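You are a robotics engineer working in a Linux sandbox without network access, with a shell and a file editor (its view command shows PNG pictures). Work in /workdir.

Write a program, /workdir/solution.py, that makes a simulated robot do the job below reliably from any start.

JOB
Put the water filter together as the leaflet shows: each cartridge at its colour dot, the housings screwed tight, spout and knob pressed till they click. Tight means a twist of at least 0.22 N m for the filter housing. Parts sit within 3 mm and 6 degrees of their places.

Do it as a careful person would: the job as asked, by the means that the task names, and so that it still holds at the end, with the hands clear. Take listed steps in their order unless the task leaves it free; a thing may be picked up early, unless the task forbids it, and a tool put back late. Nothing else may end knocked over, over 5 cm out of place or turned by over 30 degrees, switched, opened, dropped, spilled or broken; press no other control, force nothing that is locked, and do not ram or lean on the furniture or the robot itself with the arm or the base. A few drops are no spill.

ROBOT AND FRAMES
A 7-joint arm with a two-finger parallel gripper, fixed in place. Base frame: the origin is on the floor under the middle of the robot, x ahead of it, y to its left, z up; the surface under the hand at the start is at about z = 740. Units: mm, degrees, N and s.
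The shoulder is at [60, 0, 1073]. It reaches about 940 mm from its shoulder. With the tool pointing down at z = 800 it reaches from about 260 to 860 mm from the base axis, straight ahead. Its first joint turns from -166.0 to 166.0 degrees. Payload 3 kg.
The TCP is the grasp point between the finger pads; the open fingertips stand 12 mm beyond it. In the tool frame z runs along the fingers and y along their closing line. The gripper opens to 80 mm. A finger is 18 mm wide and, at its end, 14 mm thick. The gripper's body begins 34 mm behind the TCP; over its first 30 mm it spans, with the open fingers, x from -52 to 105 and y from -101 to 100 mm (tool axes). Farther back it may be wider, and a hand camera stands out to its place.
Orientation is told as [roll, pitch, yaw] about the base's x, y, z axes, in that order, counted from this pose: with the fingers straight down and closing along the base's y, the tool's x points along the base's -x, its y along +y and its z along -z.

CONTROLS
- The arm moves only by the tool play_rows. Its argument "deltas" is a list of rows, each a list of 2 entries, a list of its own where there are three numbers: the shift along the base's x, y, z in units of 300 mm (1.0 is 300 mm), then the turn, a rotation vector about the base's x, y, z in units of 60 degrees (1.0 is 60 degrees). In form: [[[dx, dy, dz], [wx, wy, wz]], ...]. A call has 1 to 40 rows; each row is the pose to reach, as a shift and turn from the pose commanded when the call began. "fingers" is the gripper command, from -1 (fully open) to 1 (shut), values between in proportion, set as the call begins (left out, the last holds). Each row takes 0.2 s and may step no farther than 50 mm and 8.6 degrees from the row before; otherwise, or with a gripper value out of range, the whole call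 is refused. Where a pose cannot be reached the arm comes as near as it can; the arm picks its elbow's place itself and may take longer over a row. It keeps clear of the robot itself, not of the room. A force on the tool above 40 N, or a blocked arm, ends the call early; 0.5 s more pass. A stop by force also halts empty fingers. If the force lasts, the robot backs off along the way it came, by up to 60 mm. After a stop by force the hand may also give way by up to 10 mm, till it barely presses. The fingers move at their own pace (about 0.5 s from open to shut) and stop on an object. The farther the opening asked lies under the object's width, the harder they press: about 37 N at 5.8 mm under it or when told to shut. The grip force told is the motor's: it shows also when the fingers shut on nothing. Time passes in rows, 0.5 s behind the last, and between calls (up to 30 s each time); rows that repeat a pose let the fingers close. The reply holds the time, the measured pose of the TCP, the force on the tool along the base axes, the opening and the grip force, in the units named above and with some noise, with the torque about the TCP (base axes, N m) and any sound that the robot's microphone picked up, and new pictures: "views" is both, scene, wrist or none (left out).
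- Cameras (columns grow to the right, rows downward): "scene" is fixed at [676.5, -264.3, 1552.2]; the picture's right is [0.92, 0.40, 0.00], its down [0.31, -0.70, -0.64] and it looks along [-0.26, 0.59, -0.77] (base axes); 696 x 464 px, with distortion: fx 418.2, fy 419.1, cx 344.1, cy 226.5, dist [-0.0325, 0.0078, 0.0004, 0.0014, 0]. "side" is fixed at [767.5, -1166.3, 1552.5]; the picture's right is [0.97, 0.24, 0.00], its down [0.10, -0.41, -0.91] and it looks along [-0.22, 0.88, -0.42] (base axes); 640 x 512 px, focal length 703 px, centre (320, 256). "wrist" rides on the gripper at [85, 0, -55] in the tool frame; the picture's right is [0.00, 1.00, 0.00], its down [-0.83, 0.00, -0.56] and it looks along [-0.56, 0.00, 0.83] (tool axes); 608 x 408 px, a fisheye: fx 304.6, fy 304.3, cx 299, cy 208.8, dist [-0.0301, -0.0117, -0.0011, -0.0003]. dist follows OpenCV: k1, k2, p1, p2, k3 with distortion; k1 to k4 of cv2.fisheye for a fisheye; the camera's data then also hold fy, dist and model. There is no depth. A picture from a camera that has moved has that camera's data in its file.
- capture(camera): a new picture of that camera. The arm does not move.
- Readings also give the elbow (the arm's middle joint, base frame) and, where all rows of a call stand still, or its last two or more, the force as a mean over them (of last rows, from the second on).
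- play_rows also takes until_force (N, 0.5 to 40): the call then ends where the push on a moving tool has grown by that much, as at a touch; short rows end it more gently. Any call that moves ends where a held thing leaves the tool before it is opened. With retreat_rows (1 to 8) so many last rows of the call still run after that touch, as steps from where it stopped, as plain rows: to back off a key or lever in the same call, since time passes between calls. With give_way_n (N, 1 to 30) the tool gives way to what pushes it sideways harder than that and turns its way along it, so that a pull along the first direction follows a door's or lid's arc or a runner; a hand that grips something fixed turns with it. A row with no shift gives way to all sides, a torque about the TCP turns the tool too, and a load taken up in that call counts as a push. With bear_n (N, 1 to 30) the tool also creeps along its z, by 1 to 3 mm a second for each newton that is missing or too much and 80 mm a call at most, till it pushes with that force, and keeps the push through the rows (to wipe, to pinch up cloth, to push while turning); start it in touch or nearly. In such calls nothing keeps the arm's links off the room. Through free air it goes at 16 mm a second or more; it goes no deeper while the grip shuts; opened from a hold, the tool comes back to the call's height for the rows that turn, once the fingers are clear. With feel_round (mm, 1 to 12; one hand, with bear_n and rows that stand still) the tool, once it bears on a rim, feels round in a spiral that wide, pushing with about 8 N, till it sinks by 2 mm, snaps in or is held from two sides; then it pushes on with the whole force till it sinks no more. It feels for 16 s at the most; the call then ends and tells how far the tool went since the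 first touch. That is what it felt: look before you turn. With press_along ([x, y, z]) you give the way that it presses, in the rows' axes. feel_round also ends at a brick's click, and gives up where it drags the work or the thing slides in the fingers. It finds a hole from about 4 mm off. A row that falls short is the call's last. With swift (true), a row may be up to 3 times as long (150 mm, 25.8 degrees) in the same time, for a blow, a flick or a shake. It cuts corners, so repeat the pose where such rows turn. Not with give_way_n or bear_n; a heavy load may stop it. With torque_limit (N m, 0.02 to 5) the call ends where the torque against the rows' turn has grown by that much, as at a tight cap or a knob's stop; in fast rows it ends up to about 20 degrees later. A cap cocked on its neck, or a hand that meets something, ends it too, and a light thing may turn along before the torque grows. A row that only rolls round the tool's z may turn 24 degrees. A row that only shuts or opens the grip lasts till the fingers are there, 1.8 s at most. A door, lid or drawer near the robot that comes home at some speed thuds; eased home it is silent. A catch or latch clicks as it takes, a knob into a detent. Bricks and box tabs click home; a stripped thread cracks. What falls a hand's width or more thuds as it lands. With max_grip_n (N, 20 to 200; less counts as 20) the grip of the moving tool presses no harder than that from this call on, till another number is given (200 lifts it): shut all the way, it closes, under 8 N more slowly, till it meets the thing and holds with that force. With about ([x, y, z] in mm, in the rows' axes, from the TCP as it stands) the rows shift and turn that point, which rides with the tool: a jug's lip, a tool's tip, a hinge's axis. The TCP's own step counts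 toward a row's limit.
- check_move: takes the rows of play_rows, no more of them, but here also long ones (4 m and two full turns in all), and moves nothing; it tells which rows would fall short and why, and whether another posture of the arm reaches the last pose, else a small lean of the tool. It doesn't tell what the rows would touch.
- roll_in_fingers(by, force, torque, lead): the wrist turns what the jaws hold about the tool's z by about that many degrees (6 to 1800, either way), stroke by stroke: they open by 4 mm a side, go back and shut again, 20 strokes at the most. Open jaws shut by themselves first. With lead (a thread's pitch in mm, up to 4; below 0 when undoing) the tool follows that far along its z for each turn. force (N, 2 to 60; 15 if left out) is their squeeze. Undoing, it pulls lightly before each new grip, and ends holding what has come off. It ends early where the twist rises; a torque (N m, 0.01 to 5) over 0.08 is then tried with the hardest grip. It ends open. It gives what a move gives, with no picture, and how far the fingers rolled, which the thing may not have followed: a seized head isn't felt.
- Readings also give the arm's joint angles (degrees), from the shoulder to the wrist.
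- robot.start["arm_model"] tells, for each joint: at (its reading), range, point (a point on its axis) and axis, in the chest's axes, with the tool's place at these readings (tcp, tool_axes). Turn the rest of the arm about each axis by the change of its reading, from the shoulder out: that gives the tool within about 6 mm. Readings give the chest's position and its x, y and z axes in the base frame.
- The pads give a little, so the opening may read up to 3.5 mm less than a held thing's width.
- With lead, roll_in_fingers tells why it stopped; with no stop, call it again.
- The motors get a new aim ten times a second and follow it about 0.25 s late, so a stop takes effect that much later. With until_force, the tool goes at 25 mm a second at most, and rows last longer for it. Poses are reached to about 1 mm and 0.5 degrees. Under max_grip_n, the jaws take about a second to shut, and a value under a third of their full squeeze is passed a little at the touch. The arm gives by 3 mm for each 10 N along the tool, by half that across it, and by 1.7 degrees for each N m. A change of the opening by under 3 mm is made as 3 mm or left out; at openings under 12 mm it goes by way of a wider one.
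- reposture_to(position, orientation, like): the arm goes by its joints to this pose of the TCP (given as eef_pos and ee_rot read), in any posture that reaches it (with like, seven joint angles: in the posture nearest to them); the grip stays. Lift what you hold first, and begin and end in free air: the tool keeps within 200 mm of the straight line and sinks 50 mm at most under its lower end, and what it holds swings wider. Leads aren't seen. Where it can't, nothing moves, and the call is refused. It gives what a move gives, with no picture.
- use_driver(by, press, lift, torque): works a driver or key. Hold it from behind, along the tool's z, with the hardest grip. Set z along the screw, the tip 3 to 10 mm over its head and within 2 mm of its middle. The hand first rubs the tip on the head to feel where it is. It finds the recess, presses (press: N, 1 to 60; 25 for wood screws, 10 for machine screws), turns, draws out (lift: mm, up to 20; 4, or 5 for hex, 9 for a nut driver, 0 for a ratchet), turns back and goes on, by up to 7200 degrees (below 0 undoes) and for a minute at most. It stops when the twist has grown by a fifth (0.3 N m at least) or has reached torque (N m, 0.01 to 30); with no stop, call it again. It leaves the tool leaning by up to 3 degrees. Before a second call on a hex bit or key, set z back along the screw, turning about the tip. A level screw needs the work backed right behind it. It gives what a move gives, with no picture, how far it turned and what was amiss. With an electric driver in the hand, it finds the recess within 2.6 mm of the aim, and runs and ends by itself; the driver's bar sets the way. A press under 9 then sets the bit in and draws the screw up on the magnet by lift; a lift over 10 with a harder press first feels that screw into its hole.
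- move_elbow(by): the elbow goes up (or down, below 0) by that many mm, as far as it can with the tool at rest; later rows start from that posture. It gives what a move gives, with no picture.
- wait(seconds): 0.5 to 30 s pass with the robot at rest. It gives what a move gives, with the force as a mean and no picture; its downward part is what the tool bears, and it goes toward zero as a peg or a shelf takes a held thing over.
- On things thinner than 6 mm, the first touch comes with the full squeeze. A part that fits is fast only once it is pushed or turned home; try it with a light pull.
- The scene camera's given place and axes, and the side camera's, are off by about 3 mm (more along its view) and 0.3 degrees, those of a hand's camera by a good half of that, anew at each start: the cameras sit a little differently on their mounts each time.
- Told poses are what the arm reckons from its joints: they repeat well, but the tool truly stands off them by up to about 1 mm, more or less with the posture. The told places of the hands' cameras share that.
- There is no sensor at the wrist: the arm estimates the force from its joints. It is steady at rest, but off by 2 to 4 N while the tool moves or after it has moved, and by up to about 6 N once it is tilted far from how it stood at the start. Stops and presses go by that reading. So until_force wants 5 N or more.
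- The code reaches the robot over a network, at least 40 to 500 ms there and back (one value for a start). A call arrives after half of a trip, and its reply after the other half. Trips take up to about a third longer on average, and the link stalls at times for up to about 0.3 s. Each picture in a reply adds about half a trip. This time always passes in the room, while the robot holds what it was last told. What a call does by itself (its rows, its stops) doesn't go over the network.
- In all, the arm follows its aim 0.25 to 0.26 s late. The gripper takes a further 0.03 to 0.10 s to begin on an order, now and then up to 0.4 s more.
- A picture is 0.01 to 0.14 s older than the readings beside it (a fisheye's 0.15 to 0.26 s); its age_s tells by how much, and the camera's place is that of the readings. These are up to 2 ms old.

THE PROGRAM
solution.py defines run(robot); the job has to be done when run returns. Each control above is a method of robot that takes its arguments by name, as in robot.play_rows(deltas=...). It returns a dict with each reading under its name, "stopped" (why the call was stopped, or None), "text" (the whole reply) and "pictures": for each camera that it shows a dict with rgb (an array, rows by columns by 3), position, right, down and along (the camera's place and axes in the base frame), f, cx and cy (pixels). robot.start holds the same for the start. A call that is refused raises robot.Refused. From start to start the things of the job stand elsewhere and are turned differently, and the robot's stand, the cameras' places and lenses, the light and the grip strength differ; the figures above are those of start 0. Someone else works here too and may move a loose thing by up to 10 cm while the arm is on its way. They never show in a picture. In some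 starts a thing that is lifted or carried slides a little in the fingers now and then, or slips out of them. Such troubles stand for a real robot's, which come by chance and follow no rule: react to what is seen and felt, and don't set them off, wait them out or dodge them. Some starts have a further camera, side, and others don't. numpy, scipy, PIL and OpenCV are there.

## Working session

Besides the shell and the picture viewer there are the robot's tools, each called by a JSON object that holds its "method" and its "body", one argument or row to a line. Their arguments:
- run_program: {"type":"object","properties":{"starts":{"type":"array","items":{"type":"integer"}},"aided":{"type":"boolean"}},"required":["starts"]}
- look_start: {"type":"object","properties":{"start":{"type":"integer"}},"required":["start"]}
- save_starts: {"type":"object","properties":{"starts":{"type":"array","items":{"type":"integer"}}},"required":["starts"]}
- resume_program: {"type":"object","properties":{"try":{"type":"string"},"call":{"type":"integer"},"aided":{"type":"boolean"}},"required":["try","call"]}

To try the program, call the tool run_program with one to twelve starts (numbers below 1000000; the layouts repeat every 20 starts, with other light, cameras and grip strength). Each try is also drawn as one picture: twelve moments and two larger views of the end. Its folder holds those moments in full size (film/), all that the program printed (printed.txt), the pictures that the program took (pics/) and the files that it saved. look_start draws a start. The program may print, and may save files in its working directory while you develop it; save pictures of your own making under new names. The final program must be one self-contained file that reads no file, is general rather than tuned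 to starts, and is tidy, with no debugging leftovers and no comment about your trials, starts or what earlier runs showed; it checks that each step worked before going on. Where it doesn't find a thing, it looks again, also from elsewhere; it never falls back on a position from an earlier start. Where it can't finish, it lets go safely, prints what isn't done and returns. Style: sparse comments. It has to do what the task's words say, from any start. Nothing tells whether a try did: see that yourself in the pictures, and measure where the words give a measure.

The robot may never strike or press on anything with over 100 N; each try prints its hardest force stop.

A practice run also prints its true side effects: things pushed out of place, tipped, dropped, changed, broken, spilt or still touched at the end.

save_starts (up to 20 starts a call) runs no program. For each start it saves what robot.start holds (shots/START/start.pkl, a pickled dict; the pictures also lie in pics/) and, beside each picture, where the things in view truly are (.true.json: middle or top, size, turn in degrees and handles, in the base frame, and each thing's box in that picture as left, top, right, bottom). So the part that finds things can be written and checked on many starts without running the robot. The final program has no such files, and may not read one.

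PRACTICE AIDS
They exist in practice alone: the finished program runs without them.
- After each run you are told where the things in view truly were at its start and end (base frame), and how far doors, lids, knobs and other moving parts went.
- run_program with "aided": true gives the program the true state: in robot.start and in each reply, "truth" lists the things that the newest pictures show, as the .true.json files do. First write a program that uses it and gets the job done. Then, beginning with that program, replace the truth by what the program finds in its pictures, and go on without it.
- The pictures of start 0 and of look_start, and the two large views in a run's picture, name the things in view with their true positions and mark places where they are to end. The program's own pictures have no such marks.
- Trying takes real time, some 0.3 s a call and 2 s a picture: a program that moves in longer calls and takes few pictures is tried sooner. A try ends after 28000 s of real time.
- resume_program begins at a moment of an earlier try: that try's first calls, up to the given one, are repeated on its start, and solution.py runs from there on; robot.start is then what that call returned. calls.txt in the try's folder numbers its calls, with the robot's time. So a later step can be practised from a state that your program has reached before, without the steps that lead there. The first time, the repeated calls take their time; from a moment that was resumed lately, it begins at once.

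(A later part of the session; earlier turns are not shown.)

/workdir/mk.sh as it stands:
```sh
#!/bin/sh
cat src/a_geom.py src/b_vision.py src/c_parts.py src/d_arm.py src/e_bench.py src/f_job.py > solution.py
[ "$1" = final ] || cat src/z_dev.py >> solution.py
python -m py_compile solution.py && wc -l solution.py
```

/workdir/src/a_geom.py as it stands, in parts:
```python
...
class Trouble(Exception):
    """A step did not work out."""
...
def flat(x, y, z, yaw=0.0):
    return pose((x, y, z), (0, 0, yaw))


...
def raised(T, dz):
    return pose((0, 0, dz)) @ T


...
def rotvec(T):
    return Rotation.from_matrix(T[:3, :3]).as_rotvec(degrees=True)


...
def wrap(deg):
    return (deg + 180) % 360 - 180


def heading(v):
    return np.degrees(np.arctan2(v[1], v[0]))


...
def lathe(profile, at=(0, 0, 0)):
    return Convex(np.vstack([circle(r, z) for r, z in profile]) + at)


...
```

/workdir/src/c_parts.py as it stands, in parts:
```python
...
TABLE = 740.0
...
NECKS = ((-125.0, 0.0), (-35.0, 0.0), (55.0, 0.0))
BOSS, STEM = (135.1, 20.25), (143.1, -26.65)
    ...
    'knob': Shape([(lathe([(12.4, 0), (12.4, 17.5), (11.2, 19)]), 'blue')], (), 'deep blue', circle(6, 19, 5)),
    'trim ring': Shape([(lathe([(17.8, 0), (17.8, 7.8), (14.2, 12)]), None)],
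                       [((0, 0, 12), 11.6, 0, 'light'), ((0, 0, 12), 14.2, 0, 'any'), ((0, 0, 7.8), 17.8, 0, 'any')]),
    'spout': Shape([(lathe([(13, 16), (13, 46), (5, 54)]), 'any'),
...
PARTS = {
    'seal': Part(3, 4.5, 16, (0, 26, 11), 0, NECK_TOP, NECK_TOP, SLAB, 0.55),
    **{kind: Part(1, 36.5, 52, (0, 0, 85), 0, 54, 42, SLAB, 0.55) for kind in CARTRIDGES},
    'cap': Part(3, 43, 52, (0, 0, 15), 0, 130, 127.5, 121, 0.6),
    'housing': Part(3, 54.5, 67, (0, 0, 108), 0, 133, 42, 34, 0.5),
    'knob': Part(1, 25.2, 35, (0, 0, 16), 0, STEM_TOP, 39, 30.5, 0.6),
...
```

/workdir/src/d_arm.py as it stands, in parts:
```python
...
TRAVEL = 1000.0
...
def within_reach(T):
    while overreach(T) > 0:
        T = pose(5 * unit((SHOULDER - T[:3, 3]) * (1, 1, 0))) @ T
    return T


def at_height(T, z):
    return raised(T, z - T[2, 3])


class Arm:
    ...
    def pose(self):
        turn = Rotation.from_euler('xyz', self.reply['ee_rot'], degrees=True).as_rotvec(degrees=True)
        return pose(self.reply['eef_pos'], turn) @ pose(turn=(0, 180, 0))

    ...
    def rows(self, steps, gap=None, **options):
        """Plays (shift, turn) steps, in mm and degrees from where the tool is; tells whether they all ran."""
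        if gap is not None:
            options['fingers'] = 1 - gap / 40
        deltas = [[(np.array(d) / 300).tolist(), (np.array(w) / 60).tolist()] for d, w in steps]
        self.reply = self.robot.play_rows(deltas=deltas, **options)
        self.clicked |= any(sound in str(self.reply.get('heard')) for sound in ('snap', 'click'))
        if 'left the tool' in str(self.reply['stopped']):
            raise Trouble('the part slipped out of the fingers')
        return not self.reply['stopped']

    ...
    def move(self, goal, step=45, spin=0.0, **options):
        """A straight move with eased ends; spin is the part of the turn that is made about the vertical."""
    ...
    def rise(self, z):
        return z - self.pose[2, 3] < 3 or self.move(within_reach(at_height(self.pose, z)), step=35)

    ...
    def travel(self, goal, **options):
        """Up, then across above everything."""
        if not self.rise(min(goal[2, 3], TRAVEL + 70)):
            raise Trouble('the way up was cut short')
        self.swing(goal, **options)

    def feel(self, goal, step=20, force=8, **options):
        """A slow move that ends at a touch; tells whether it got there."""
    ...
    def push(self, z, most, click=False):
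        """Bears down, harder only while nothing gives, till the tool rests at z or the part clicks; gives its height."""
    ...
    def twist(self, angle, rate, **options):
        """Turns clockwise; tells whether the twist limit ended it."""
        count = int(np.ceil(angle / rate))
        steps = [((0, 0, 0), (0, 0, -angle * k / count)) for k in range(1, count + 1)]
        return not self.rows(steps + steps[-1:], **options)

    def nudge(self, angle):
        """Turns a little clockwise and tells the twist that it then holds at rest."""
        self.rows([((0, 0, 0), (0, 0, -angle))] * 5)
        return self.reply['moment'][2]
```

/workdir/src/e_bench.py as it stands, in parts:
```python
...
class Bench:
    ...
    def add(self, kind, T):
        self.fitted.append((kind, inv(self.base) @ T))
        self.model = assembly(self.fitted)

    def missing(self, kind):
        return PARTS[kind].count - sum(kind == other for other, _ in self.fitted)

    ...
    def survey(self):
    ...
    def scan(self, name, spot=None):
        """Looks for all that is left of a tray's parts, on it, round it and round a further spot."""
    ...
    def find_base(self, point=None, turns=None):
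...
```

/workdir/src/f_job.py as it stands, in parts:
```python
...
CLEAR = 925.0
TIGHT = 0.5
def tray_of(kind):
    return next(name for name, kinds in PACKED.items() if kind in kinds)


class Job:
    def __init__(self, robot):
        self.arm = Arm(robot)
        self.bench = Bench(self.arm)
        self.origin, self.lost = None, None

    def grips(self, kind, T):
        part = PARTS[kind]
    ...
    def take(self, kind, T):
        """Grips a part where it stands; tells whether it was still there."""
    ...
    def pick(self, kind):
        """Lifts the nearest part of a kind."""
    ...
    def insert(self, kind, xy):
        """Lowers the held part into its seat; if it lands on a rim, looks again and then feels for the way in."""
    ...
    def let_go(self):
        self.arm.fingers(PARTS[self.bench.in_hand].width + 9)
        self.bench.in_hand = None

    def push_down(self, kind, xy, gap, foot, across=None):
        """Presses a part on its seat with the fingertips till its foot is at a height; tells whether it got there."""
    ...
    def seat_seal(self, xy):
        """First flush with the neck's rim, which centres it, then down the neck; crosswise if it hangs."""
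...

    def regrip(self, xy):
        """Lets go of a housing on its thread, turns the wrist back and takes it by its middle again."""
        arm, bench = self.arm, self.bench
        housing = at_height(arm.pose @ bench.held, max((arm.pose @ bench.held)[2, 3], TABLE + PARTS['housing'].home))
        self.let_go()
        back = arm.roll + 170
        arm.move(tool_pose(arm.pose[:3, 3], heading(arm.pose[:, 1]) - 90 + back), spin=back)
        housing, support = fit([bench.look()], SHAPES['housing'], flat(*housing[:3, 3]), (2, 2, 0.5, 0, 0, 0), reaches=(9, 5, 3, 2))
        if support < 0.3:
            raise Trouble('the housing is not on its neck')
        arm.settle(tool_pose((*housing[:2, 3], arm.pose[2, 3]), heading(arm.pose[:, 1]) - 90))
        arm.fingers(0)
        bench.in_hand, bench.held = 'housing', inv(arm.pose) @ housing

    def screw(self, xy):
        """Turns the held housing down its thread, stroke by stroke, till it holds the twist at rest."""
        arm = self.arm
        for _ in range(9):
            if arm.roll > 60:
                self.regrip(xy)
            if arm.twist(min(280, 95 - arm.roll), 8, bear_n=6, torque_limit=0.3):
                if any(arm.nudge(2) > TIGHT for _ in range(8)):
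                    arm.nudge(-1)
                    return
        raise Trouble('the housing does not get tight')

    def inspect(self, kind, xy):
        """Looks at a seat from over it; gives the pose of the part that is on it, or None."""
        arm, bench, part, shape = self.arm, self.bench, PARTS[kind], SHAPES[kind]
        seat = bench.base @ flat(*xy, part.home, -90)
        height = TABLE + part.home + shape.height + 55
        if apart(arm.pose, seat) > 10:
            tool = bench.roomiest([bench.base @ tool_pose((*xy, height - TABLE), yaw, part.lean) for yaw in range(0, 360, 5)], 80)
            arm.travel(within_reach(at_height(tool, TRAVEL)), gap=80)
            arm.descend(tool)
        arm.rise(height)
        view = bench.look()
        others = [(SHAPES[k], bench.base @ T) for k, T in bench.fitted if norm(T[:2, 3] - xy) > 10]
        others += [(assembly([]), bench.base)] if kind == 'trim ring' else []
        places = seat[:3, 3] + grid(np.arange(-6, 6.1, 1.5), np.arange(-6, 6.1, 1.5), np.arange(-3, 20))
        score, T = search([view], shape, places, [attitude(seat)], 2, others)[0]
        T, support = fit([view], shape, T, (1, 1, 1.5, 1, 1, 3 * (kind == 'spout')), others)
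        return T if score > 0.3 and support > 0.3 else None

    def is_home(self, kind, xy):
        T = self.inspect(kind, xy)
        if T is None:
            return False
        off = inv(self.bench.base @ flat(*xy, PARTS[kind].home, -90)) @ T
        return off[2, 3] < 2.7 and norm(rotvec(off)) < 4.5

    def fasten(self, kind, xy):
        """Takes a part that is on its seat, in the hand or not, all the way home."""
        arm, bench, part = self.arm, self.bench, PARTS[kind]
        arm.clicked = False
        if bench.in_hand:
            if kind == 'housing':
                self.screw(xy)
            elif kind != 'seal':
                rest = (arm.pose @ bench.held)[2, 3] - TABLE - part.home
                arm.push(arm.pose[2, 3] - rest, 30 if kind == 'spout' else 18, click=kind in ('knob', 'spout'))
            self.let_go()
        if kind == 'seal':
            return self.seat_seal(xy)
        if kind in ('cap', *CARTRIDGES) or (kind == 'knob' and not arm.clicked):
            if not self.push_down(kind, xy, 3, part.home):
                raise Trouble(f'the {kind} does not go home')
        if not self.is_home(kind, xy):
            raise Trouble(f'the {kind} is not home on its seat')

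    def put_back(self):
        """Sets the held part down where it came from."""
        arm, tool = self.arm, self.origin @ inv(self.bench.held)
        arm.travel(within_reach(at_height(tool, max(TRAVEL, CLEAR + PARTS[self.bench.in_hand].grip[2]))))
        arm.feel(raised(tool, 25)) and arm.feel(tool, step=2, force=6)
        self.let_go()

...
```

```bash
cd /workdir && cat > tmp/ed.py <<'E'
def sub(f,a,b):
    f='/workdir/src/'+f; s=open(f).read(); assert s.count(a)==1,(f,a,s.count(a)); open(f,'w').write(s.replace(a,b))
def between(f,a,b,new):
    f='/workdir/src/'+f; s=open(f).read(); assert s.count(a)==1,(f,a,s.count(a)); i=s.index(a); j=len(s) if b is None else s.index(b,i+1); open(f,'w').write(s[:i]+new+s[j:])
E
cd tmp && python - <<'E'
from ed import *
sub('c_parts.py',"lathe([(17.8, 0), (17.8, 7.8), (14.2, 12)])","lathe([(18, 0), (18, 7.8), (14.4, 12)])")
sub('c_parts.py',"((0, 0, 12), 14.2, 0, 'any'), ((0, 0, 7.8), 17.8, 0, 'any')","((0, 0, 12), 14.4, 0, 'any'), ((0, 0, 7.8), 18, 0, 'any')")
sub('d_arm.py',"""        self.reply = self.robot.play_rows(deltas=deltas, **options)
""","""        try:
            self.reply = self.robot.play_rows(deltas=deltas, **options)
        except self.robot.Refused as refusal:
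            raise Trouble(f'a move was refused ({refusal})')
""")
sub('d_arm.py',"count = int(np.ceil(angle / rate))","count = int(np.ceil(abs(angle) / rate))")
between('f_job.py',"    def screw(","    def inspect(",'''    def screw(self):
        """Turns the held housing down its thread, stroke by stroke, till it holds the twist at rest."""
        arm = self.arm
        for _ in range(12):
            if arm.roll > 60:
                self.regrip()
            before, stroke = heading(arm.pose[:, 1]), min(280, 95 - arm.roll)
            tight = arm.twist(stroke, 8, bear_n=6, torque_limit=0.3) and any(arm.nudge(2) > TIGHT for _ in range(8))
            self.turned += wrap(before - heading(arm.pose[:, 1]) - stroke / 2) + stroke / 2
            if tight:
                arm.nudge(-1)
                if self.turned > 360 or (arm.pose @ self.bench.held)[2, 3] < TABLE + PARTS['housing'].home + 2:
                    return
                # Tight so soon means cocked: back till the thread drops in.
                back = min(self.turned + 120, arm.roll + 170)
                arm.twist(-back, 8, bear_n=4)
                self.turned = max(0, self.turned - back)
        raise Trouble('the housing does not get tight')

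''')
sub('f_job.py',"def regrip(self, xy)","def regrip(self)")
between('f_job.py',"    def is_home(","    def put_back(",'''    def is_home(self, kind, xy):
        """A look confirms what was felt; only a seal can hang above where the fingertips went."""
        T = self.inspect(kind, xy)
        if T is None:
            return False
        off = inv(self.bench.base @ flat(*xy, PARTS[kind].home, -90)) @ T
        return norm(rotvec(off)) < 4.5 and (kind != 'seal' or off[2, 3] < 2.7)

    def fasten(self, kind, xy):
        """Takes a part that is on its seat, in the hand or not, all the way home."""
        arm, bench, part = self.arm, self.bench, PARTS[kind]
        snaps = kind in ('knob', 'spout')
        if bench.in_hand:
            if kind == 'housing':
                self.screw()
            elif kind != 'seal':
                rest = (arm.pose @ bench.held)[2, 3] - TABLE - part.home
                arm.push(arm.pose[2, 3] - rest, 30 if kind == 'spout' else 18, click=snaps)
            self.let_go()
        if kind == 'seal':
            return self.seat_seal(xy)
        if kind not in ('housing', 'spout') and not (snaps and arm.clicked):
            if not self.push_down(kind, xy, 26 if kind == 'trim ring' else 3, part.home):
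                raise Trouble(f'the {kind} does not go home')
        if snaps and not arm.clicked:
            raise Trouble(f'the {kind} has not clicked')
        if not self.is_home(kind, xy):
            raise Trouble(f'the {kind} is not home on its seat')

''')
between('f_job.py',"    def put_back(",None,'''    def free_hand(self):
        """Leaves a part that is still in the fingers on its seat, or else where it came from."""
        arm, bench = self.arm, self.bench
        if bench.in_hand and arm.gap > PARTS[bench.in_hand].width / 2:
            if not self.on_seat:
                tool = self.origin @ inv(bench.held)
                arm.travel(within_reach(at_height(tool, max(TRAVEL, CLEAR + PARTS[bench.in_hand].grip[2]))))
                if arm.feel(raised(tool, 25)):
                    arm.feel(tool, step=2, force=6)
            self.let_go()
        bench.in_hand = None

    def install(self, kind, xy):
        arm, bench = self.arm, self.bench
        seated, arm.clicked, self.turned = None, False, 0
        for attempt in range(6):
            try:
                if attempt:
                    self.free_hand()
                    bench.find_base()
                    seated = self.inspect(kind, xy)
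                    if seated is None:
                        bench.scan(tray_of(kind), self.lost)
                self.on_seat = seated is not None
                if not self.on_seat:
                    self.pick(kind)
                    self.insert(kind, xy)
                    self.on_seat = True
                elif kind in ('housing', 'spout'):
                    self.take_seated(kind, xy, seated)
                self.fasten(kind, xy)
                return bench.add(kind, bench.base @ flat(*xy, PARTS[kind].home, -90))
            except Trouble as trouble:
                print(f'Trying the {kind} again: {trouble}.')
                self.lost = arm.pose[:3, 3]
        raise Trouble(f'the {kind} could not be fitted')

    def take_seated(self, kind, xy, T):
        """Takes hold of a part that is on its seat already; a spout is swivelled to the front."""
        arm, bench = self.arm, self.bench
        if not self.take(kind, T):
            raise Trouble(f'the {kind} could not be taken on its seat')
        if kind == 'spout':
            turn = wrap(heading(bench.base[:, 0]) - 90 - heading(self.origin[:, 0]))
            arm.move(self.origin @ flat(0, 0, 0, turn) @ inv(bench.held), until_force=10)

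    def steps(self):
        yield from (('seal', xy) for xy in NECKS)
        yield from zip(self.bench.order, NECKS)
        yield from ((kind, xy) for kind in ('cap', 'housing') for xy in NECKS)
        yield from (('knob', STEM), ('trim ring', BOSS), ('spout', BOSS))

    def withdraw(self):
        try:
            self.free_hand()
            self.arm.rise(TRAVEL + 50)
        except Trouble as trouble:
            print(f'The hand may not be clear: {trouble}.')


def run(robot):
    job = Job(robot)
    try:
        job.bench.survey()
        for kind, xy in job.steps():
            job.install(kind, xy)
        print('The water filter is put together.')
    except Trouble as trouble:
        left = ', '.join(f'{job.bench.missing(kind)} x {kind}' for kind in PARTS if job.bench.missing(kind))
        print(f'Stopped: {trouble}. Not fitted: {left}.')
    job.withdraw()
''')
sub('f_job.py',"        self.origin, self.lost = None, None\n","        self.origin, self.lost = None, None\n        self.on_seat, self.turned = False, 0\n")
E
cd .. && ./mk.sh
```

```text
1188 solution.py
```

{"method": "run_program", "body": {
  "starts": [6,7,8,9,10,12,13,14,15,16,18,19],
  "aided": true
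}}

```text
start 6: the program ran to its end; ended at 1720 s after 557 calls; force stops 1, the hardest at 40 N; side effects: none; picture: runs/027_start6/film.png
truly, at the start (base frame, mm): water filter base middle [457.0, -83.0, 767.0], turned -89.0 degrees; housing seal middle [301.0, 189.0, 754.0], turned -3.0 degrees; sediment cartridge middle [491.0, 304.0, 794.0], turned -3.0 degrees; cartridge cap middle [350.0, 253.0, 750.0], turned -3.0 degrees; housing seal middle [392.0, 184.0, 754.0], turned -3.0 degrees; carbon cartridge middle [307.0, 314.0, 794.0], turned -3.0 degrees; cartridge cap middle [442.0, 248.0, 750.0], turned -3.0 degrees; housing seal middle [484.0, 179.0, 754.0], turned -3.0 degrees; mineral cartridge middle [399.0, 309.0, 794.0], turned -3.0 degrees; cartridge cap middle [511.0, 244.0, 750.0], turned -3.0 degrees; spout trim ring middle [290.0, -435.0, 750.0], turned 0.0 degrees; filter housing middle [303.0, -342.0, 805.0], turned 0.0 degrees; filter housing middle [395.0, -342.0, 805.0], turned 0.0 degrees; filter housing middle [487.0, -342.0, 805.0], turned 0.0 degrees; swivel spout middle [476.0, -440.0, 828.0], turned -90.0 degrees; valve knob middle [355.0, -435.0, 753.0], turned 0.0 degrees
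truly, at the end (base frame, mm): water filter base middle [457.0, -81.0, 767.0], turned -88.0 degrees; housing seal middle [446.0, 43.0, 772.0], turned -63.0 degrees; sediment cartridge middle [503.0, 353.0, 766.0], turned -5.0 degrees; cartridge cap middle [355.0, 268.0, 750.0], turned -5.0 degrees; housing seal middle [449.0, -47.0, 772.0], turned 26.0 degrees; carbon cartridge middle [312.0, 366.0, 766.0], turned -5.0 degrees; cartridge cap middle [447.0, 259.0, 750.0], turned -5.0 degrees; housing seal middle [452.0, -137.0, 772.0], turned -43.0 degrees; mineral cartridge middle [404.0, 364.0, 765.0], turned -2.0 degrees; cartridge cap middle [515.0, 255.0, 750.0], turned -6.0 degrees; spout trim ring middle [290.0, -435.0, 750.0], turned 0.0 degrees; filter housing middle [303.0, -342.0, 805.0], turned 0.0 degrees; filter housing middle [395.0, -342.0, 805.0], turned 0.0 degrees; filter housing middle [487.0, -342.0, 805.0], turned 0.0 degrees; swivel spout middle [476.0, -440.0, 828.0], turned -90.0 degrees; valve knob middle [355.0, -435.0, 753.0], turned 0.0 degrees
Trying the seal again: the part slipped out of the fingers.
Trying the seal again: the part slipped out of the fingers.
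Trying the sediment cartridge again: no sediment cartridge was found.
Trying the sediment cartridge again: no sediment cartridge was found.
Trying the sediment cartridge again: the sediment cartridge does not go home.
Trying the sediment cartridge again: the sediment cartridge does not go home.
Trying the sediment cartridge again: the sediment cartridge does not go home.
Trying the sediment cartridge again: the sediment cartridge does not go home.
Stopped: the sediment cartridge could not be fitted. Not fitted: 1 x sediment cartridge, 1 x carbon cartridge, 1 x mineral cartridge, 3 x cap, 3 x housing, 1 x knob, 1 x trim ring, 1 x spout.
cpu 466 looks 143

start 7: the program ran to its end; ended at 1756 s after 735 calls; force stops 0; side effects: none; picture: runs/027_start7/film.png
truly, at the start (base frame, mm): water filter base middle [408.0, 360.0, 767.0], turned -48.0 degrees; housing seal middle [92.0, 468.0, 754.0], turned 36.0 degrees; sediment cartridge middle [169.0, 677.0, 794.0], turned 36.0 degrees; cartridge cap middle [91.0, 549.0, 750.0], turned 36.0 degrees; housing seal middle [167.0, 522.0, 754.0], turned 36.0 degrees; carbon cartridge middle [19.0, 570.0, 794.0], turned 36.0 degrees; cartridge cap middle [166.0, 602.0, 750.0], turned 36.0 degrees; housing seal middle [241.0, 576.0, 754.0], turned 36.0 degrees; mineral cartridge middle [94.0, 624.0, 794.0], turned 36.0 degrees; cartridge cap middle [222.0, 643.0, 750.0], turned 36.0 degrees; spout trim ring middle [548.0, 4.0, 750.0], turned 45.0 degrees; filter housing middle [491.0, 78.0, 805.0], turned 45.0 degrees; filter housing middle [556.0, 144.0, 805.0], turned 45.0 degrees; filter housing middle [622.0, 209.0, 805.0], turned 45.0 degrees; swivel spout middle [683.0, 132.0, 828.0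], turned -45.0 degrees; valve knob middle [594.0, 49.0, 753.0], turned 45.0 degrees
truly, at the end (base frame, mm): water filter base middle [408.0, 361.0, 767.0], turned -48.0 degrees; housing seal middle [318.0, 449.0, 772.0], turned -13.0 degrees; sediment cartridge middle [319.0, 449.0, 820.0], turned 17.0 degrees; cartridge cap middle [319.0, 449.0, 868.0], turned -16.0 degrees; housing seal middle [379.0, 383.0, 772.0], turned -24.0 degrees; carbon cartridge middle [379.0, 382.0, 820.0], turned 46.0 degrees; cartridge cap middle [379.0, 382.0, 867.0], turned -18.0 degrees; housing seal middle [439.0, 315.0, 772.0], turned -29.0 degrees; mineral cartridge middle [439.0, 316.0, 820.0], turned -6.0 degrees; cartridge cap middle [439.0, 316.0, 867.0], turned 32.0 degrees; spout trim ring middle [507.0, 270.0, 776.0], turned -164.0 degrees; filter housing middle [318.0, 448.0, 835.0], turned 79.0 degrees; filter housing middle [378.0, 381.0, 835.0], turned 104.0 degrees; filter housing middle [439.0, 315.0, 835.0], turned 141.0 degrees; swivel spout middle [490.0, 253.0, 858.0], turned -48.0 degrees; valve knob middle [478.0, 231.0, 780.0], turned 136.0 degrees
The water filter is put together.
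cpu 57 looks 95

start 8: the program ran to its end; ended at 1611 s after 731 calls; force stops 0; side effects: none; picture: runs/027_start8/film.png
truly, at the start (base frame, mm): water filter base middle [516.0, 325.0, 767.0], turned -45.0 degrees; housing seal middle [206.0, 442.0, 754.0], turned 42.0 degrees; sediment cartridge middle [257.0, 658.0, 794.0], turned 42.0 degrees; cartridge cap middle [195.0, 521.0, 750.0], turned 42.0 degrees; housing seal middle [274.0, 504.0, 754.0], turned 42.0 degrees; carbon cartridge middle [122.0, 534.0, 794.0], turned 42.0 degrees; cartridge cap middle [263.0, 584.0, 750.0], turned 42.0 degrees; housing seal middle [342.0, 566.0, 754.0], turned 42.0 degrees; mineral cartridge middle [190.0, 596.0, 794.0], turned 42.0 degrees; cartridge cap middle [314.0, 630.0, 750.0], turned 42.0 degrees; spout trim ring middle [654.0, -32.0, 750.0], turned 45.0 degrees; filter housing middle [598.0, 43.0, 805.0], turned 45.0 degrees; filter housing middle [663.0, 108.0, 805.0], turned 45.0 degrees; filter housing middle [728.0, 173.0, 805.0], turned 45.0 degrees; swivel spout middle [789.0, 96.0, 828.0], turned -45.0 degrees; valve knob middle [700.0, 14.0, 753.0], turned 45.0 degrees
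truly, at the end (base frame, mm): water filter base middle [516.0, 325.0, 767.0], turned -45.0 degrees; housing seal middle [422.0, 408.0, 772.0], turned -23.0 degrees; sediment cartridge middle [422.0, 408.0, 820.0], turned 5.0 degrees; cartridge cap middle [422.0, 408.0, 867.0], turned -33.0 degrees; housing seal middle [486.0, 344.0, 772.0], turned -78.0 degrees; carbon cartridge middle [486.0, 345.0, 820.0], turned -38.0 degrees; cartridge cap middle [485.0, 344.0, 867.0], turned -20.0 degrees; housing seal middle [550.0, 281.0, 772.0], turned -70.0 degrees; mineral cartridge middle [550.0, 281.0, 820.0], turned -43.0 degrees; cartridge cap middle [549.0, 281.0, 867.0], turned 29.0 degrees; spout trim ring middle [619.0, 239.0, 776.0], turned -162.0 degrees; filter housing middle [421.0, 407.0, 835.0], turned 67.0 degrees; filter housing middle [485.0, 344.0, 835.0], turned 28.0 degrees; filter housing middle [549.0, 280.0, 835.0], turned 59.0 degrees; swivel spout middle [603.0, 222.0, 858.0], turned -45.0 degrees; valve knob middle [592.0, 199.0, 780.0], turned 157.0 degrees
The water filter is put together.
cpu 57 looks 96

start 9: the program ran to its end; ended at 1664 s after 716 calls; force stops 0; side effects: none; picture: runs/027_start9/film.png
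truly, at the start (base frame, mm): water filter base middle [454.0, 408.0, 767.0], turned -43.0 degrees; housing seal middle [149.0, 498.0, 754.0], turned 41.0 degrees; sediment cartridge middle [206.0, 713.0, 794.0], turned 41.0 degrees; cartridge cap middle [141.0, 578.0, 750.0], turned 41.0 degrees; housing seal middle [219.0, 559.0, 754.0], turned 41.0 degrees; carbon cartridge middle [67.0, 592.0, 794.0], turned 41.0 degrees; cartridge cap middle [210.0, 639.0, 750.0], turned 41.0 degrees; housing seal middle [288.0, 619.0, 754.0], turned 41.0 degrees; mineral cartridge middle [136.0, 653.0, 794.0], turned 41.0 degrees; cartridge cap middle [262.0, 684.0, 750.0], turned 41.0 degrees; spout trim ring middle [582.0, 36.0, 750.0], turned 45.0 degrees; filter housing middle [525.0, 111.0, 805.0], turned 45.0 degrees; filter housing middle [591.0, 176.0, 805.0], turned 45.0 degrees; filter housing middle [656.0, 241.0, 805.0], turned 45.0 degrees; swivel spout middle [718.0, 164.0, 828.0], turned -45.0 degrees; valve knob middle [628.0, 82.0, 753.0], turned 45.0 degrees
truly, at the end (base frame, mm): water filter base middle [454.0, 409.0, 767.0], turned -43.0 degrees; housing seal middle [358.0, 490.0, 772.0], turned -10.0 degrees; sediment cartridge middle [358.0, 490.0, 820.0], turned 11.0 degrees; cartridge cap middle [358.0, 490.0, 868.0], turned -104.0 degrees; housing seal middle [423.0, 428.0, 772.0], turned -17.0 degrees; carbon cartridge middle [423.0, 428.0, 820.0], turned 7.0 degrees; cartridge cap middle [424.0, 428.0, 867.0], turned -13.0 degrees; housing seal middle [489.0, 366.0, 772.0], turned -69.0 degrees; mineral cartridge middle [488.0, 366.0, 820.0], turned -44.0 degrees; cartridge cap middle [489.0, 366.0, 867.0], turned 42.0 degrees; spout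 trim ring middle [561.0, 325.0, 776.0], turned -154.0 degrees; filter housing middle [357.0, 489.0, 835.0], turned 85.0 degrees; filter housing middle [423.0, 427.0, 835.0], turned 110.0 degrees; filter housing middle [488.0, 365.0, 835.0], turned 59.0 degrees; swivel spout middle [544.0, 308.0, 858.0], turned -43.0 degrees; valve knob middle [534.0, 285.0, 780.0], turned 146.0 degrees
The water filter is put together.
cpu 56 looks 95

start 10: the program ran to its end; ended at 1668 s after 717 calls; force stops 0; side effects: none; picture: runs/027_start10/film.png
truly, at the start (base frame, mm): water filter base middle [457.0, 412.0, 767.0], turned -36.0 degrees; housing seal middle [185.0, 530.0, 754.0], turned 47.0 degrees; sediment cartridge middle [219.0, 750.0, 794.0], turned 47.0 degrees; cartridge cap middle [168.0, 609.0, 750.0], turned 47.0 degrees; housing seal middle [248.0, 597.0, 754.0], turned 47.0 degrees; carbon cartridge middle [94.0, 615.0, 794.0], turned 47.0 degrees; cartridge cap middle [231.0, 676.0, 750.0], turned 47.0 degrees; housing seal middle [311.0, 665.0, 754.0], turned 47.0 degrees; mineral cartridge middle [157.0, 683.0, 794.0], turned 47.0 degrees; cartridge cap middle [278.0, 727.0, 750.0], turned 47.0 degrees; spout trim ring middle [619.0, 74.0, 750.0], turned 45.0 degrees; filter housing middle [562.0, 149.0, 805.0], turned 45.0 degrees; filter housing middle [627.0, 214.0, 805.0], turned 45.0 degrees; filter housing middle [692.0, 279.0, 805.0], turned 45.0 degrees; swivel spout middle [754.0, 202.0, 828.0], turned -45.0 degrees; valve knob middle [665.0, 120.0, 753.0], turned 45.0 degrees
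truly, at the end (base frame, mm): water filter base middle [458.0, 409.0, 767.0], turned -36.0 degrees; housing seal middle [353.0, 478.0, 772.0], turned -8.0 degrees; sediment cartridge middle [354.0, 478.0, 820.0], turned 14.0 degrees; cartridge cap middle [354.0, 478.0, 867.0], turned -25.0 degrees; housing seal middle [426.0, 425.0, 772.0], turned -10.0 degrees; carbon cartridge middle [426.0, 425.0, 820.0], turned 14.0 degrees; cartridge cap middle [426.0, 425.0, 867.0], turned -9.0 degrees; housing seal middle [499.0, 371.0, 772.0], turned -82.0 degrees; mineral cartridge middle [499.0, 371.0, 820.0], turned -25.0 degrees; cartridge cap middle [499.0, 371.0, 867.0], turned 40.0 degrees; spout trim ring middle [574.0, 339.0, 776.0], turned -153.0 degrees; filter housing middle [353.0, 477.0, 835.0], turned 88.0 degrees; filter housing middle [425.0, 424.0, 835.0], turned 32.0 degrees; filter housing middle [498.0, 370.0, 835.0], turned 67.0 degrees; swivel spout middle [561.0, 320.0, 858.0], turned -34.0 degrees; valve knob middle [553.0, 297.0, 780.0], turned 148.0 degrees
The water filter is put together.
cpu 57 looks 95

start 12: the program ran to its end; ended at 1871 s after 862 calls; force stops 0; side effects: none; picture: runs/027_start12/film.png
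truly, at the start (base frame, mm): water filter base middle [490.0, 235.0, 767.0], turned -37.0 degrees; housing seal middle [209.0, 374.0, 754.0], turned 42.0 degrees; sediment cartridge middle [263.0, 590.0, 794.0], turned 42.0 degrees; cartridge cap middle [200.0, 454.0, 750.0], turned 42.0 degrees; housing seal middle [278.0, 435.0, 754.0], turned 42.0 degrees; carbon cartridge middle [126.0, 467.0, 794.0], turned 42.0 degrees; cartridge cap middle [268.0, 515.0, 750.0], turned 42.0 degrees; housing seal middle [346.0, 497.0, 754.0], turned 42.0 degrees; mineral cartridge middle [194.0, 528.0, 794.0], turned 42.0 degrees; cartridge cap middle [319.0, 561.0, 750.0], turned 42.0 degrees; spout trim ring middle [651.0, -108.0, 750.0], turned 45.0 degrees; filter housing middle [594.0, -33.0, 805.0], turned 45.0 degrees; filter housing middle [659.0, 32.0, 805.0], turned 45.0 degrees; filter housing middle [724.0, 97.0, 805.0], turned 45.0 degrees; swivel spout middle [786.0, 21.0, 828.0], turned -45.0 degrees; valve knob middle [697.0, -62.0, 753.0], turned 45.0 degrees
truly, at the end (base frame, mm): water filter base middle [451.0, 260.0, 767.0], turned -36.0 degrees; housing seal middle [346.0, 329.0, 772.0], turned -12.0 degrees; sediment cartridge middle [345.0, 328.0, 821.0], turned -1.0 degrees; cartridge cap middle [346.0, 326.0, 868.0], turned -57.0 degrees; housing seal middle [419.0, 275.0, 772.0], turned -12.0 degrees; carbon cartridge middle [418.0, 275.0, 820.0], turned -31.0 degrees; cartridge cap middle [418.0, 275.0, 867.0], turned -17.0 degrees; housing seal middle [491.0, 222.0, 772.0], turned -74.0 degrees; mineral cartridge middle [490.0, 222.0, 820.0], turned -25.0 degrees; cartridge cap middle [490.0, 221.0, 868.0], turned 21.0 degrees; spout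 trim ring middle [566.0, 190.0, 776.0], turned -154.0 degrees; filter housing middle [345.0, 328.0, 835.0], turned 75.0 degrees; filter housing middle [418.0, 274.0, 835.0], turned 40.0 degrees; filter housing middle [490.0, 221.0, 835.0], turned 64.0 degrees; swivel spout middle [553.0, 171.0, 858.0], turned -36.0 degrees; valve knob middle [545.0, 147.0, 780.0], turned 154.0 degrees
Trying the seal again: the part slipped out of the fingers.
Trying the housing again: the housing does not sit well in the fingers.
The water filter is put together.
cpu 113 looks 125

start 13: the program ran to its end; ended at 1919 s after 846 calls; force stops 0; side effects: none; picture: runs/027_start13/film.png
truly, at the start (base frame, mm): water filter base middle [509.0, -136.0, 767.0], turned -102.0 degrees; housing seal middle [361.0, 143.0, 754.0], turned -1.0 degrees; sediment cartridge middle [547.0, 265.0, 794.0], turned -1.0 degrees; cartridge cap middle [408.0, 209.0, 750.0], turned -1.0 degrees; housing seal middle [453.0, 142.0, 754.0], turned -1.0 degrees; carbon cartridge middle [363.0, 268.0, 794.0], turned -1.0 degrees; cartridge cap middle [500.0, 207.0, 750.0], turned -1.0 degrees; housing seal middle [545.0, 140.0, 754.0], turned -1.0 degrees; mineral cartridge middle [455.0, 267.0, 794.0], turned -1.0 degrees; cartridge cap middle [569.0, 206.0, 750.0], turned -1.0 degrees; spout trim ring middle [340.0, -485.0, 750.0], turned 0.0 degrees; filter housing middle [353.0, -392.0, 805.0], turned 0.0 degrees; filter housing middle [445.0, -392.0, 805.0], turned 0.0 degrees; filter housing middle [537.0, -392.0, 805.0], turned 0.0 degrees; swivel spout middle [526.0, -490.0, 828.0], turned -90.0 degrees; valve knob middle [405.0, -485.0, 753.0], turned 0.0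 degrees
truly, at the end (base frame, mm): water filter base middle [507.0, -139.0, 767.0], turned -102.0 degrees; housing seal middle [526.0, -15.0, 772.0], turned -67.0 degrees; sediment cartridge middle [527.0, -16.0, 820.0], turned -45.0 degrees; cartridge cap middle [526.0, -16.0, 867.0], turned -76.0 degrees; housing seal middle [507.0, -104.0, 772.0], turned -126.0 degrees; carbon cartridge middle [508.0, -104.0, 820.0], turned -49.0 degrees; cartridge cap middle [508.0, -104.0, 867.0], turned -74.0 degrees; housing seal middle [489.0, -192.0, 772.0], turned -130.0 degrees; mineral cartridge middle [489.0, -192.0, 820.0], turned -89.0 degrees; cartridge cap middle [488.0, -192.0, 867.0], turned -23.0 degrees; spout trim ring middle [491.0, -274.0, 776.0], turned 128.0 degrees; filter housing middle [526.0, -15.0, 835.0], turned 31.0 degrees; filter housing middle [507.0, -104.0, 835.0], turned 62.0 degrees; filter housing middle [488.0, -192.0, 835.0], turned -1.0 degrees; swivel spout middle [468.0, -269.0, 858.0], turned -103.0 degrees; valve knob middle [444.0, -272.0, 780.0], turned 87.0 degrees
Trying the housing again: the part slipped out of the fingers.
Trying the housing again: the part slipped out of the fingers.
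Trying the trim ring again: the trim ring does not sit well in the fingers.
The water filter is put together.
cpu 109 looks 121

start 14: the program ran to its end; ended at 1538 s after 668 calls; force stops 0; side effects: none; picture: runs/027_start14/film.png
truly, at the start (base frame, mm): water filter base middle [489.0, 442.0, 767.0], turned -37.0 degrees; housing seal middle [191.0, 521.0, 754.0], turned 45.0 degrees; sediment cartridge middle [235.0, 739.0, 794.0], turned 45.0 degrees; cartridge cap middle [178.0, 600.0, 750.0], turned 45.0 degrees; housing seal middle [257.0, 585.0, 754.0], turned 45.0 degrees; carbon cartridge middle [103.0, 610.0, 794.0], turned 45.0 degrees; cartridge cap middle [243.0, 664.0, 750.0], turned 45.0 degrees; housing seal middle [322.0, 650.0, 754.0], turned 45.0 degrees; mineral cartridge middle [169.0, 674.0, 794.0], turned 45.0 degrees; cartridge cap middle [292.0, 713.0, 750.0], turned 45.0 degrees; spout trim ring middle [619.0, 74.0, 750.0], turned 45.0 degrees; filter housing middle [562.0, 149.0, 805.0], turned 45.0 degrees; filter housing middle [627.0, 214.0, 805.0], turned 45.0 degrees; filter housing middle [692.0, 279.0, 805.0], turned 45.0 degrees; swivel spout middle [754.0, 202.0, 828.0], turned -45.0 degrees; valve knob middle [665.0, 120.0, 753.0], turned 45.0 degrees
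truly, at the end (base frame, mm): water filter base middle [488.0, 440.0, 767.0], turned -37.0 degrees; housing seal middle [384.0, 510.0, 772.0], turned -10.0 degrees; sediment cartridge middle [384.0, 510.0, 820.0], turned 16.0 degrees; cartridge cap middle [385.0, 510.0, 868.0], turned -39.0 degrees; housing seal middle [457.0, 455.0, 772.0], turned -60.0 degrees; carbon cartridge middle [456.0, 455.0, 820.0], turned 17.0 degrees; cartridge cap middle [457.0, 455.0, 867.0], turned -8.0 degrees; housing seal middle [528.0, 400.0, 772.0], turned -61.0 degrees; mineral cartridge middle [528.0, 401.0, 820.0], turned -28.0 degrees; cartridge cap middle [528.0, 401.0, 867.0], turned 43.0 degrees; spout trim ring middle [603.0, 369.0, 776.0], turned -172.0 degrees; filter housing middle [384.0, 509.0, 835.0], turned 70.0 degrees; filter housing middle [455.0, 455.0, 835.0], turned 23.0 degrees; filter housing middle [527.0, 401.0, 835.0], turned 65.0 degrees; swivel spout middle [589.0, 350.0, 858.0], turned -38.0 degrees; valve knob middle [581.0, 326.0, 780.0], turned 154.0 degrees
The water filter is put together.
cpu 56 looks 96

start 15: the program ran to its end; ended at 1938 s after 814 calls; force stops 2, the hardest at 40 N; side effects: none; picture: runs/027_start15/film.png
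truly, at the start (base frame, mm): water filter base middle [413.0, 297.0, 767.0], turned -43.0 degrees; housing seal middle [154.0, 439.0, 754.0], turned 47.0 degrees; sediment cartridge middle [187.0, 659.0, 794.0], turned 47.0 degrees; cartridge cap middle [137.0, 518.0, 750.0], turned 47.0 degrees; housing seal middle [216.0, 507.0, 754.0], turned 47.0 degrees; carbon cartridge middle [62.0, 524.0, 794.0], turned 47.0 degrees; cartridge cap middle [199.0, 585.0, 750.0], turned 47.0 degrees; housing seal middle [279.0, 575.0, 754.0], turned 47.0 degrees; mineral cartridge middle [124.0, 591.0, 794.0], turned 47.0 degrees; cartridge cap middle [246.0, 636.0, 750.0], turned 47.0 degrees; spout trim ring middle [583.0, -32.0, 750.0], turned 45.0 degrees; filter housing middle [527.0, 43.0, 805.0], turned 45.0 degrees; filter housing middle [592.0, 108.0, 805.0], turned 45.0 degrees; filter housing middle [657.0, 173.0, 805.0], turned 45.0 degrees; swivel spout middle [719.0, 96.0, 828.0], turned -45.0 degrees; valve knob middle [629.0, 14.0, 753.0], turned 45.0 degrees
truly, at the end (base frame, mm): water filter base middle [412.0, 295.0, 767.0], turned -43.0 degrees; housing seal middle [315.0, 375.0, 772.0], turned -15.0 degrees; sediment cartridge middle [315.0, 374.0, 820.0], turned 14.0 degrees; cartridge cap middle [315.0, 374.0, 867.0], turned -25.0 degrees; housing seal middle [382.0, 314.0, 772.0], turned -69.0 degrees; carbon cartridge middle [381.0, 314.0, 820.0], turned -37.0 degrees; cartridge cap middle [382.0, 313.0, 867.0], turned -21.0 degrees; housing seal middle [448.0, 252.0, 772.0], turned 27.0 degrees; mineral cartridge middle [448.0, 252.0, 820.0], turned -36.0 degrees; cartridge cap middle [448.0, 253.0, 867.0], turned 33.0 degrees; spout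 trim ring middle [519.0, 213.0, 776.0], turned -153.0 degrees; filter housing middle [315.0, 374.0, 835.0], turned 85.0 degrees; filter housing middle [381.0, 313.0, 835.0], turned 119.0 degrees; filter housing middle [447.0, 252.0, 835.0], turned 58.0 degrees; swivel spout middle [503.0, 195.0, 858.0], turned -43.0 degrees; valve knob middle [494.0, 173.0, 780.0], turned 147.0 degrees
Trying the seal again: the part slipped out of the fingers.
Trying the seal again: the hand met something on the way down.
Trying the seal again: the seal does not sit well in the fingers.
The water filter is put together.
cpu 122 looks 121

start 16: the program ran to its end; ended at 3833 s after 1324 calls; force stops 0; side effects: none; picture: runs/027_start16/film.png
truly, at the start (base frame, mm): water filter base middle [439.0, 393.0, 767.0], turned -43.0 degrees; housing seal middle [143.0, 491.0, 754.0], turned 41.0 degrees; sediment cartridge middle [200.0, 706.0, 794.0], turned 41.0 degrees; cartridge cap middle [135.0, 571.0, 750.0], turned 41.0 degrees; housing seal middle [213.0, 551.0, 754.0], turned 41.0 degrees; carbon cartridge middle [61.0, 585.0, 794.0], turned 41.0 degrees; cartridge cap middle [204.0, 631.0, 750.0], turned 41.0 degrees; housing seal middle [282.0, 612.0, 754.0], turned 41.0 degrees; mineral cartridge middle [131.0, 646.0, 794.0], turned 41.0 degrees; cartridge cap middle [256.0, 677.0, 750.0], turned 41.0 degrees; spout trim ring middle [583.0, 39.0, 750.0], turned 45.0 degrees; filter housing middle [527.0, 114.0, 805.0], turned 45.0 degrees; filter housing middle [592.0, 179.0, 805.0], turned 45.0 degrees; filter housing middle [657.0, 244.0, 805.0], turned 45.0 degrees; swivel spout middle [719.0, 167.0, 828.0], turned -45.0 degrees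; valve knob middle [629.0, 85.0, 753.0], turned 45.0 degrees
truly, at the end (base frame, mm): water filter base middle [437.0, 393.0, 767.0], turned -43.0 degrees; housing seal middle [341.0, 474.0, 772.0], turned -5.0 degrees; sediment cartridge middle [341.0, 475.0, 820.0], turned 17.0 degrees; cartridge cap middle [342.0, 474.0, 868.0], turned -104.0 degrees; housing seal middle [407.0, 413.0, 772.0], turned -18.0 degrees; carbon cartridge middle [407.0, 412.0, 820.0], turned 6.0 degrees; cartridge cap middle [407.0, 412.0, 867.0], turned -13.0 degrees; housing seal middle [472.0, 351.0, 772.0], turned -66.0 degrees; mineral cartridge middle [472.0, 351.0, 820.0], turned -44.0 degrees; cartridge cap middle [472.0, 351.0, 867.0], turned 38.0 degrees; spout trim ring middle [543.0, 310.0, 776.0], turned -163.0 degrees; filter housing middle [341.0, 473.0, 835.0], turned 86.0 degrees; filter housing middle [406.0, 412.0, 835.0], turned 110.0 degrees; filter housing middle [472.0, 350.0, 835.0], turned 59.0 degrees; swivel spout middle [685.0, 107.0, 754.0], turned -35.0 degrees; valve knob middle [517.0, 270.0, 780.0], turned 145.0 degrees
Trying the spout again: the spout does not go onto its seat.
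Trying the spout again: no spout was found.
Trying the spout again: no spout was found.
Trying the spout again: no spout was found.
Trying the spout again: no spout was found.
Trying the spout again: no spout was found.
Stopped: the spout could not be fitted. Not fitted: 1 x spout.
cpu 919 looks 316

start 18: the program ran to its end; ended at 2032 s after 786 calls; force stops 0; side effects: none; picture: runs/027_start18/film.png
truly, at the start (base frame, mm): water filter base middle [515.0, -133.0, 767.0], turned -88.0 degrees; housing seal middle [373.0, 134.0, 754.0], turned 10.0 degrees; sediment cartridge middle [532.0, 290.0, 794.0], turned 10.0 degrees; cartridge cap middle [406.0, 207.0, 750.0], turned 10.0 degrees; housing seal middle [463.0, 150.0, 754.0], turned 10.0 degrees; carbon cartridge middle [350.0, 257.0, 794.0], turned 10.0 degrees; cartridge cap middle [497.0, 223.0, 750.0], turned 10.0 degrees; housing seal middle [554.0, 167.0, 754.0], turned 10.0 degrees; mineral cartridge middle [441.0, 273.0, 794.0], turned 10.0 degrees; cartridge cap middle [565.0, 236.0, 750.0], turned 10.0 degrees; spout trim ring middle [340.0, -485.0, 750.0], turned 0.0 degrees; filter housing middle [353.0, -392.0, 805.0], turned 0.0 degrees; filter housing middle [445.0, -392.0, 805.0], turned 0.0 degrees; filter housing middle [537.0, -392.0, 805.0], turned 0.0 degrees; swivel spout middle [526.0, -490.0, 828.0], turned -90.0 degrees; valve knob middle [405.0, -485.0, 753.0], turned 0.0 degrees
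truly, at the end (base frame, mm): water filter base middle [514.0, -133.0, 767.0], turned -88.0 degrees; housing seal middle [502.0, -9.0, 772.0], turned -73.0 degrees; sediment cartridge middle [503.0, -8.0, 820.0], turned -45.0 degrees; cartridge cap middle [503.0, -9.0, 867.0], turned -78.0 degrees; housing seal middle [506.0, -99.0, 772.0], turned -114.0 degrees; carbon cartridge middle [505.0, -99.0, 820.0], turned -69.0 degrees; cartridge cap middle [506.0, -100.0, 867.0], turned -58.0 degrees; housing seal middle [509.0, -189.0, 772.0], turned -133.0 degrees; mineral cartridge middle [509.0, -189.0, 820.0], turned -68.0 degrees; cartridge cap middle [509.0, -189.0, 867.0], turned -23.0 degrees; spout trim ring middle [530.0, -267.0, 776.0], turned 155.0 degrees; filter housing middle [502.0, -9.0, 835.0], turned 31.0 degrees; filter housing middle [505.0, -99.0, 835.0], turned -11.0 degrees; filter housing middle [508.0, -189.0, 835.0], turned 15.0 degrees; swivel spout middle [507.0, -268.0, 858.0], turned -88.0 degrees; valve knob middle [484.0, -278.0, 780.0], turned 102.0 degrees
Trying the seal again: the part slipped out of the fingers.
Trying the carbon cartridge again: the hand met something on the way down.
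The water filter is put together.
cpu 113 looks 120

start 19: the program ran to its end; ended at 1599 s after 697 calls; force stops 3, the hardest at 40 N; side effects: none; picture: runs/027_start19/film.png
truly, at the start (base frame, mm): water filter base middle [437.0, -183.0, 767.0], turned -89.0 degrees; housing seal middle [306.0, 104.0, 754.0], turned -1.0 degrees; sediment cartridge middle [492.0, 227.0, 794.0], turned -1.0 degrees; cartridge cap middle [353.0, 169.0, 750.0], turned -1.0 degrees; housing seal middle [398.0, 103.0, 754.0], turned -1.0 degrees; carbon cartridge middle [308.0, 229.0, 794.0], turned -1.0 degrees; cartridge cap middle [445.0, 168.0, 750.0], turned -1.0 degrees; housing seal middle [490.0, 102.0, 754.0], turned -1.0 degrees; mineral cartridge middle [400.0, 228.0, 794.0], turned -1.0 degrees; cartridge cap middle [514.0, 168.0, 750.0], turned -1.0 degrees; spout trim ring middle [290.0, -535.0, 750.0], turned 0.0 degrees; filter housing middle [303.0, -442.0, 805.0], turned 0.0 degrees; filter housing middle [395.0, -442.0, 805.0], turned 0.0 degrees; filter housing middle [487.0, -442.0, 805.0], turned 0.0 degrees; swivel spout middle [476.0, -540.0, 828.0], turned -90.0 degrees; valve knob middle [355.0, -535.0, 753.0], turned 0.0 degrees
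truly, at the end (base frame, mm): water filter base middle [435.0, -183.0, 767.0], turned -88.0 degrees; housing seal middle [425.0, -58.0, 772.0], turned -64.0 degrees; sediment cartridge middle [425.0, -58.0, 820.0], turned -50.0 degrees; cartridge cap middle [424.0, -59.0, 867.0], turned -80.0 degrees; housing seal middle [427.0, -148.0, 772.0], turned -136.0 degrees; carbon cartridge middle [427.0, -148.0, 820.0], turned -79.0 degrees; cartridge cap middle [427.0, -149.0, 867.0], turned -66.0 degrees; housing seal middle [430.0, -238.0, 772.0], turned -133.0 degrees; mineral cartridge middle [430.0, -238.0, 820.0], turned -79.0 degrees; cartridge cap middle [430.0, -239.0, 867.0], turned -35.0 degrees; spout trim ring middle [451.0, -316.0, 776.0], turned 152.0 degrees; filter housing middle [424.0, -58.0, 835.0], turned 15.0 degrees; filter housing middle [426.0, -148.0, 835.0], turned -11.0 degrees; filter housing middle [429.0, -238.0, 835.0], turned 4.0 degrees; swivel spout middle [428.0, -318.0, 858.0], turned -89.0 degrees; valve knob middle [404.0, -327.0, 780.0], turned 102.0 degrees
The water filter is put together.
cpu 54 looks 95
```

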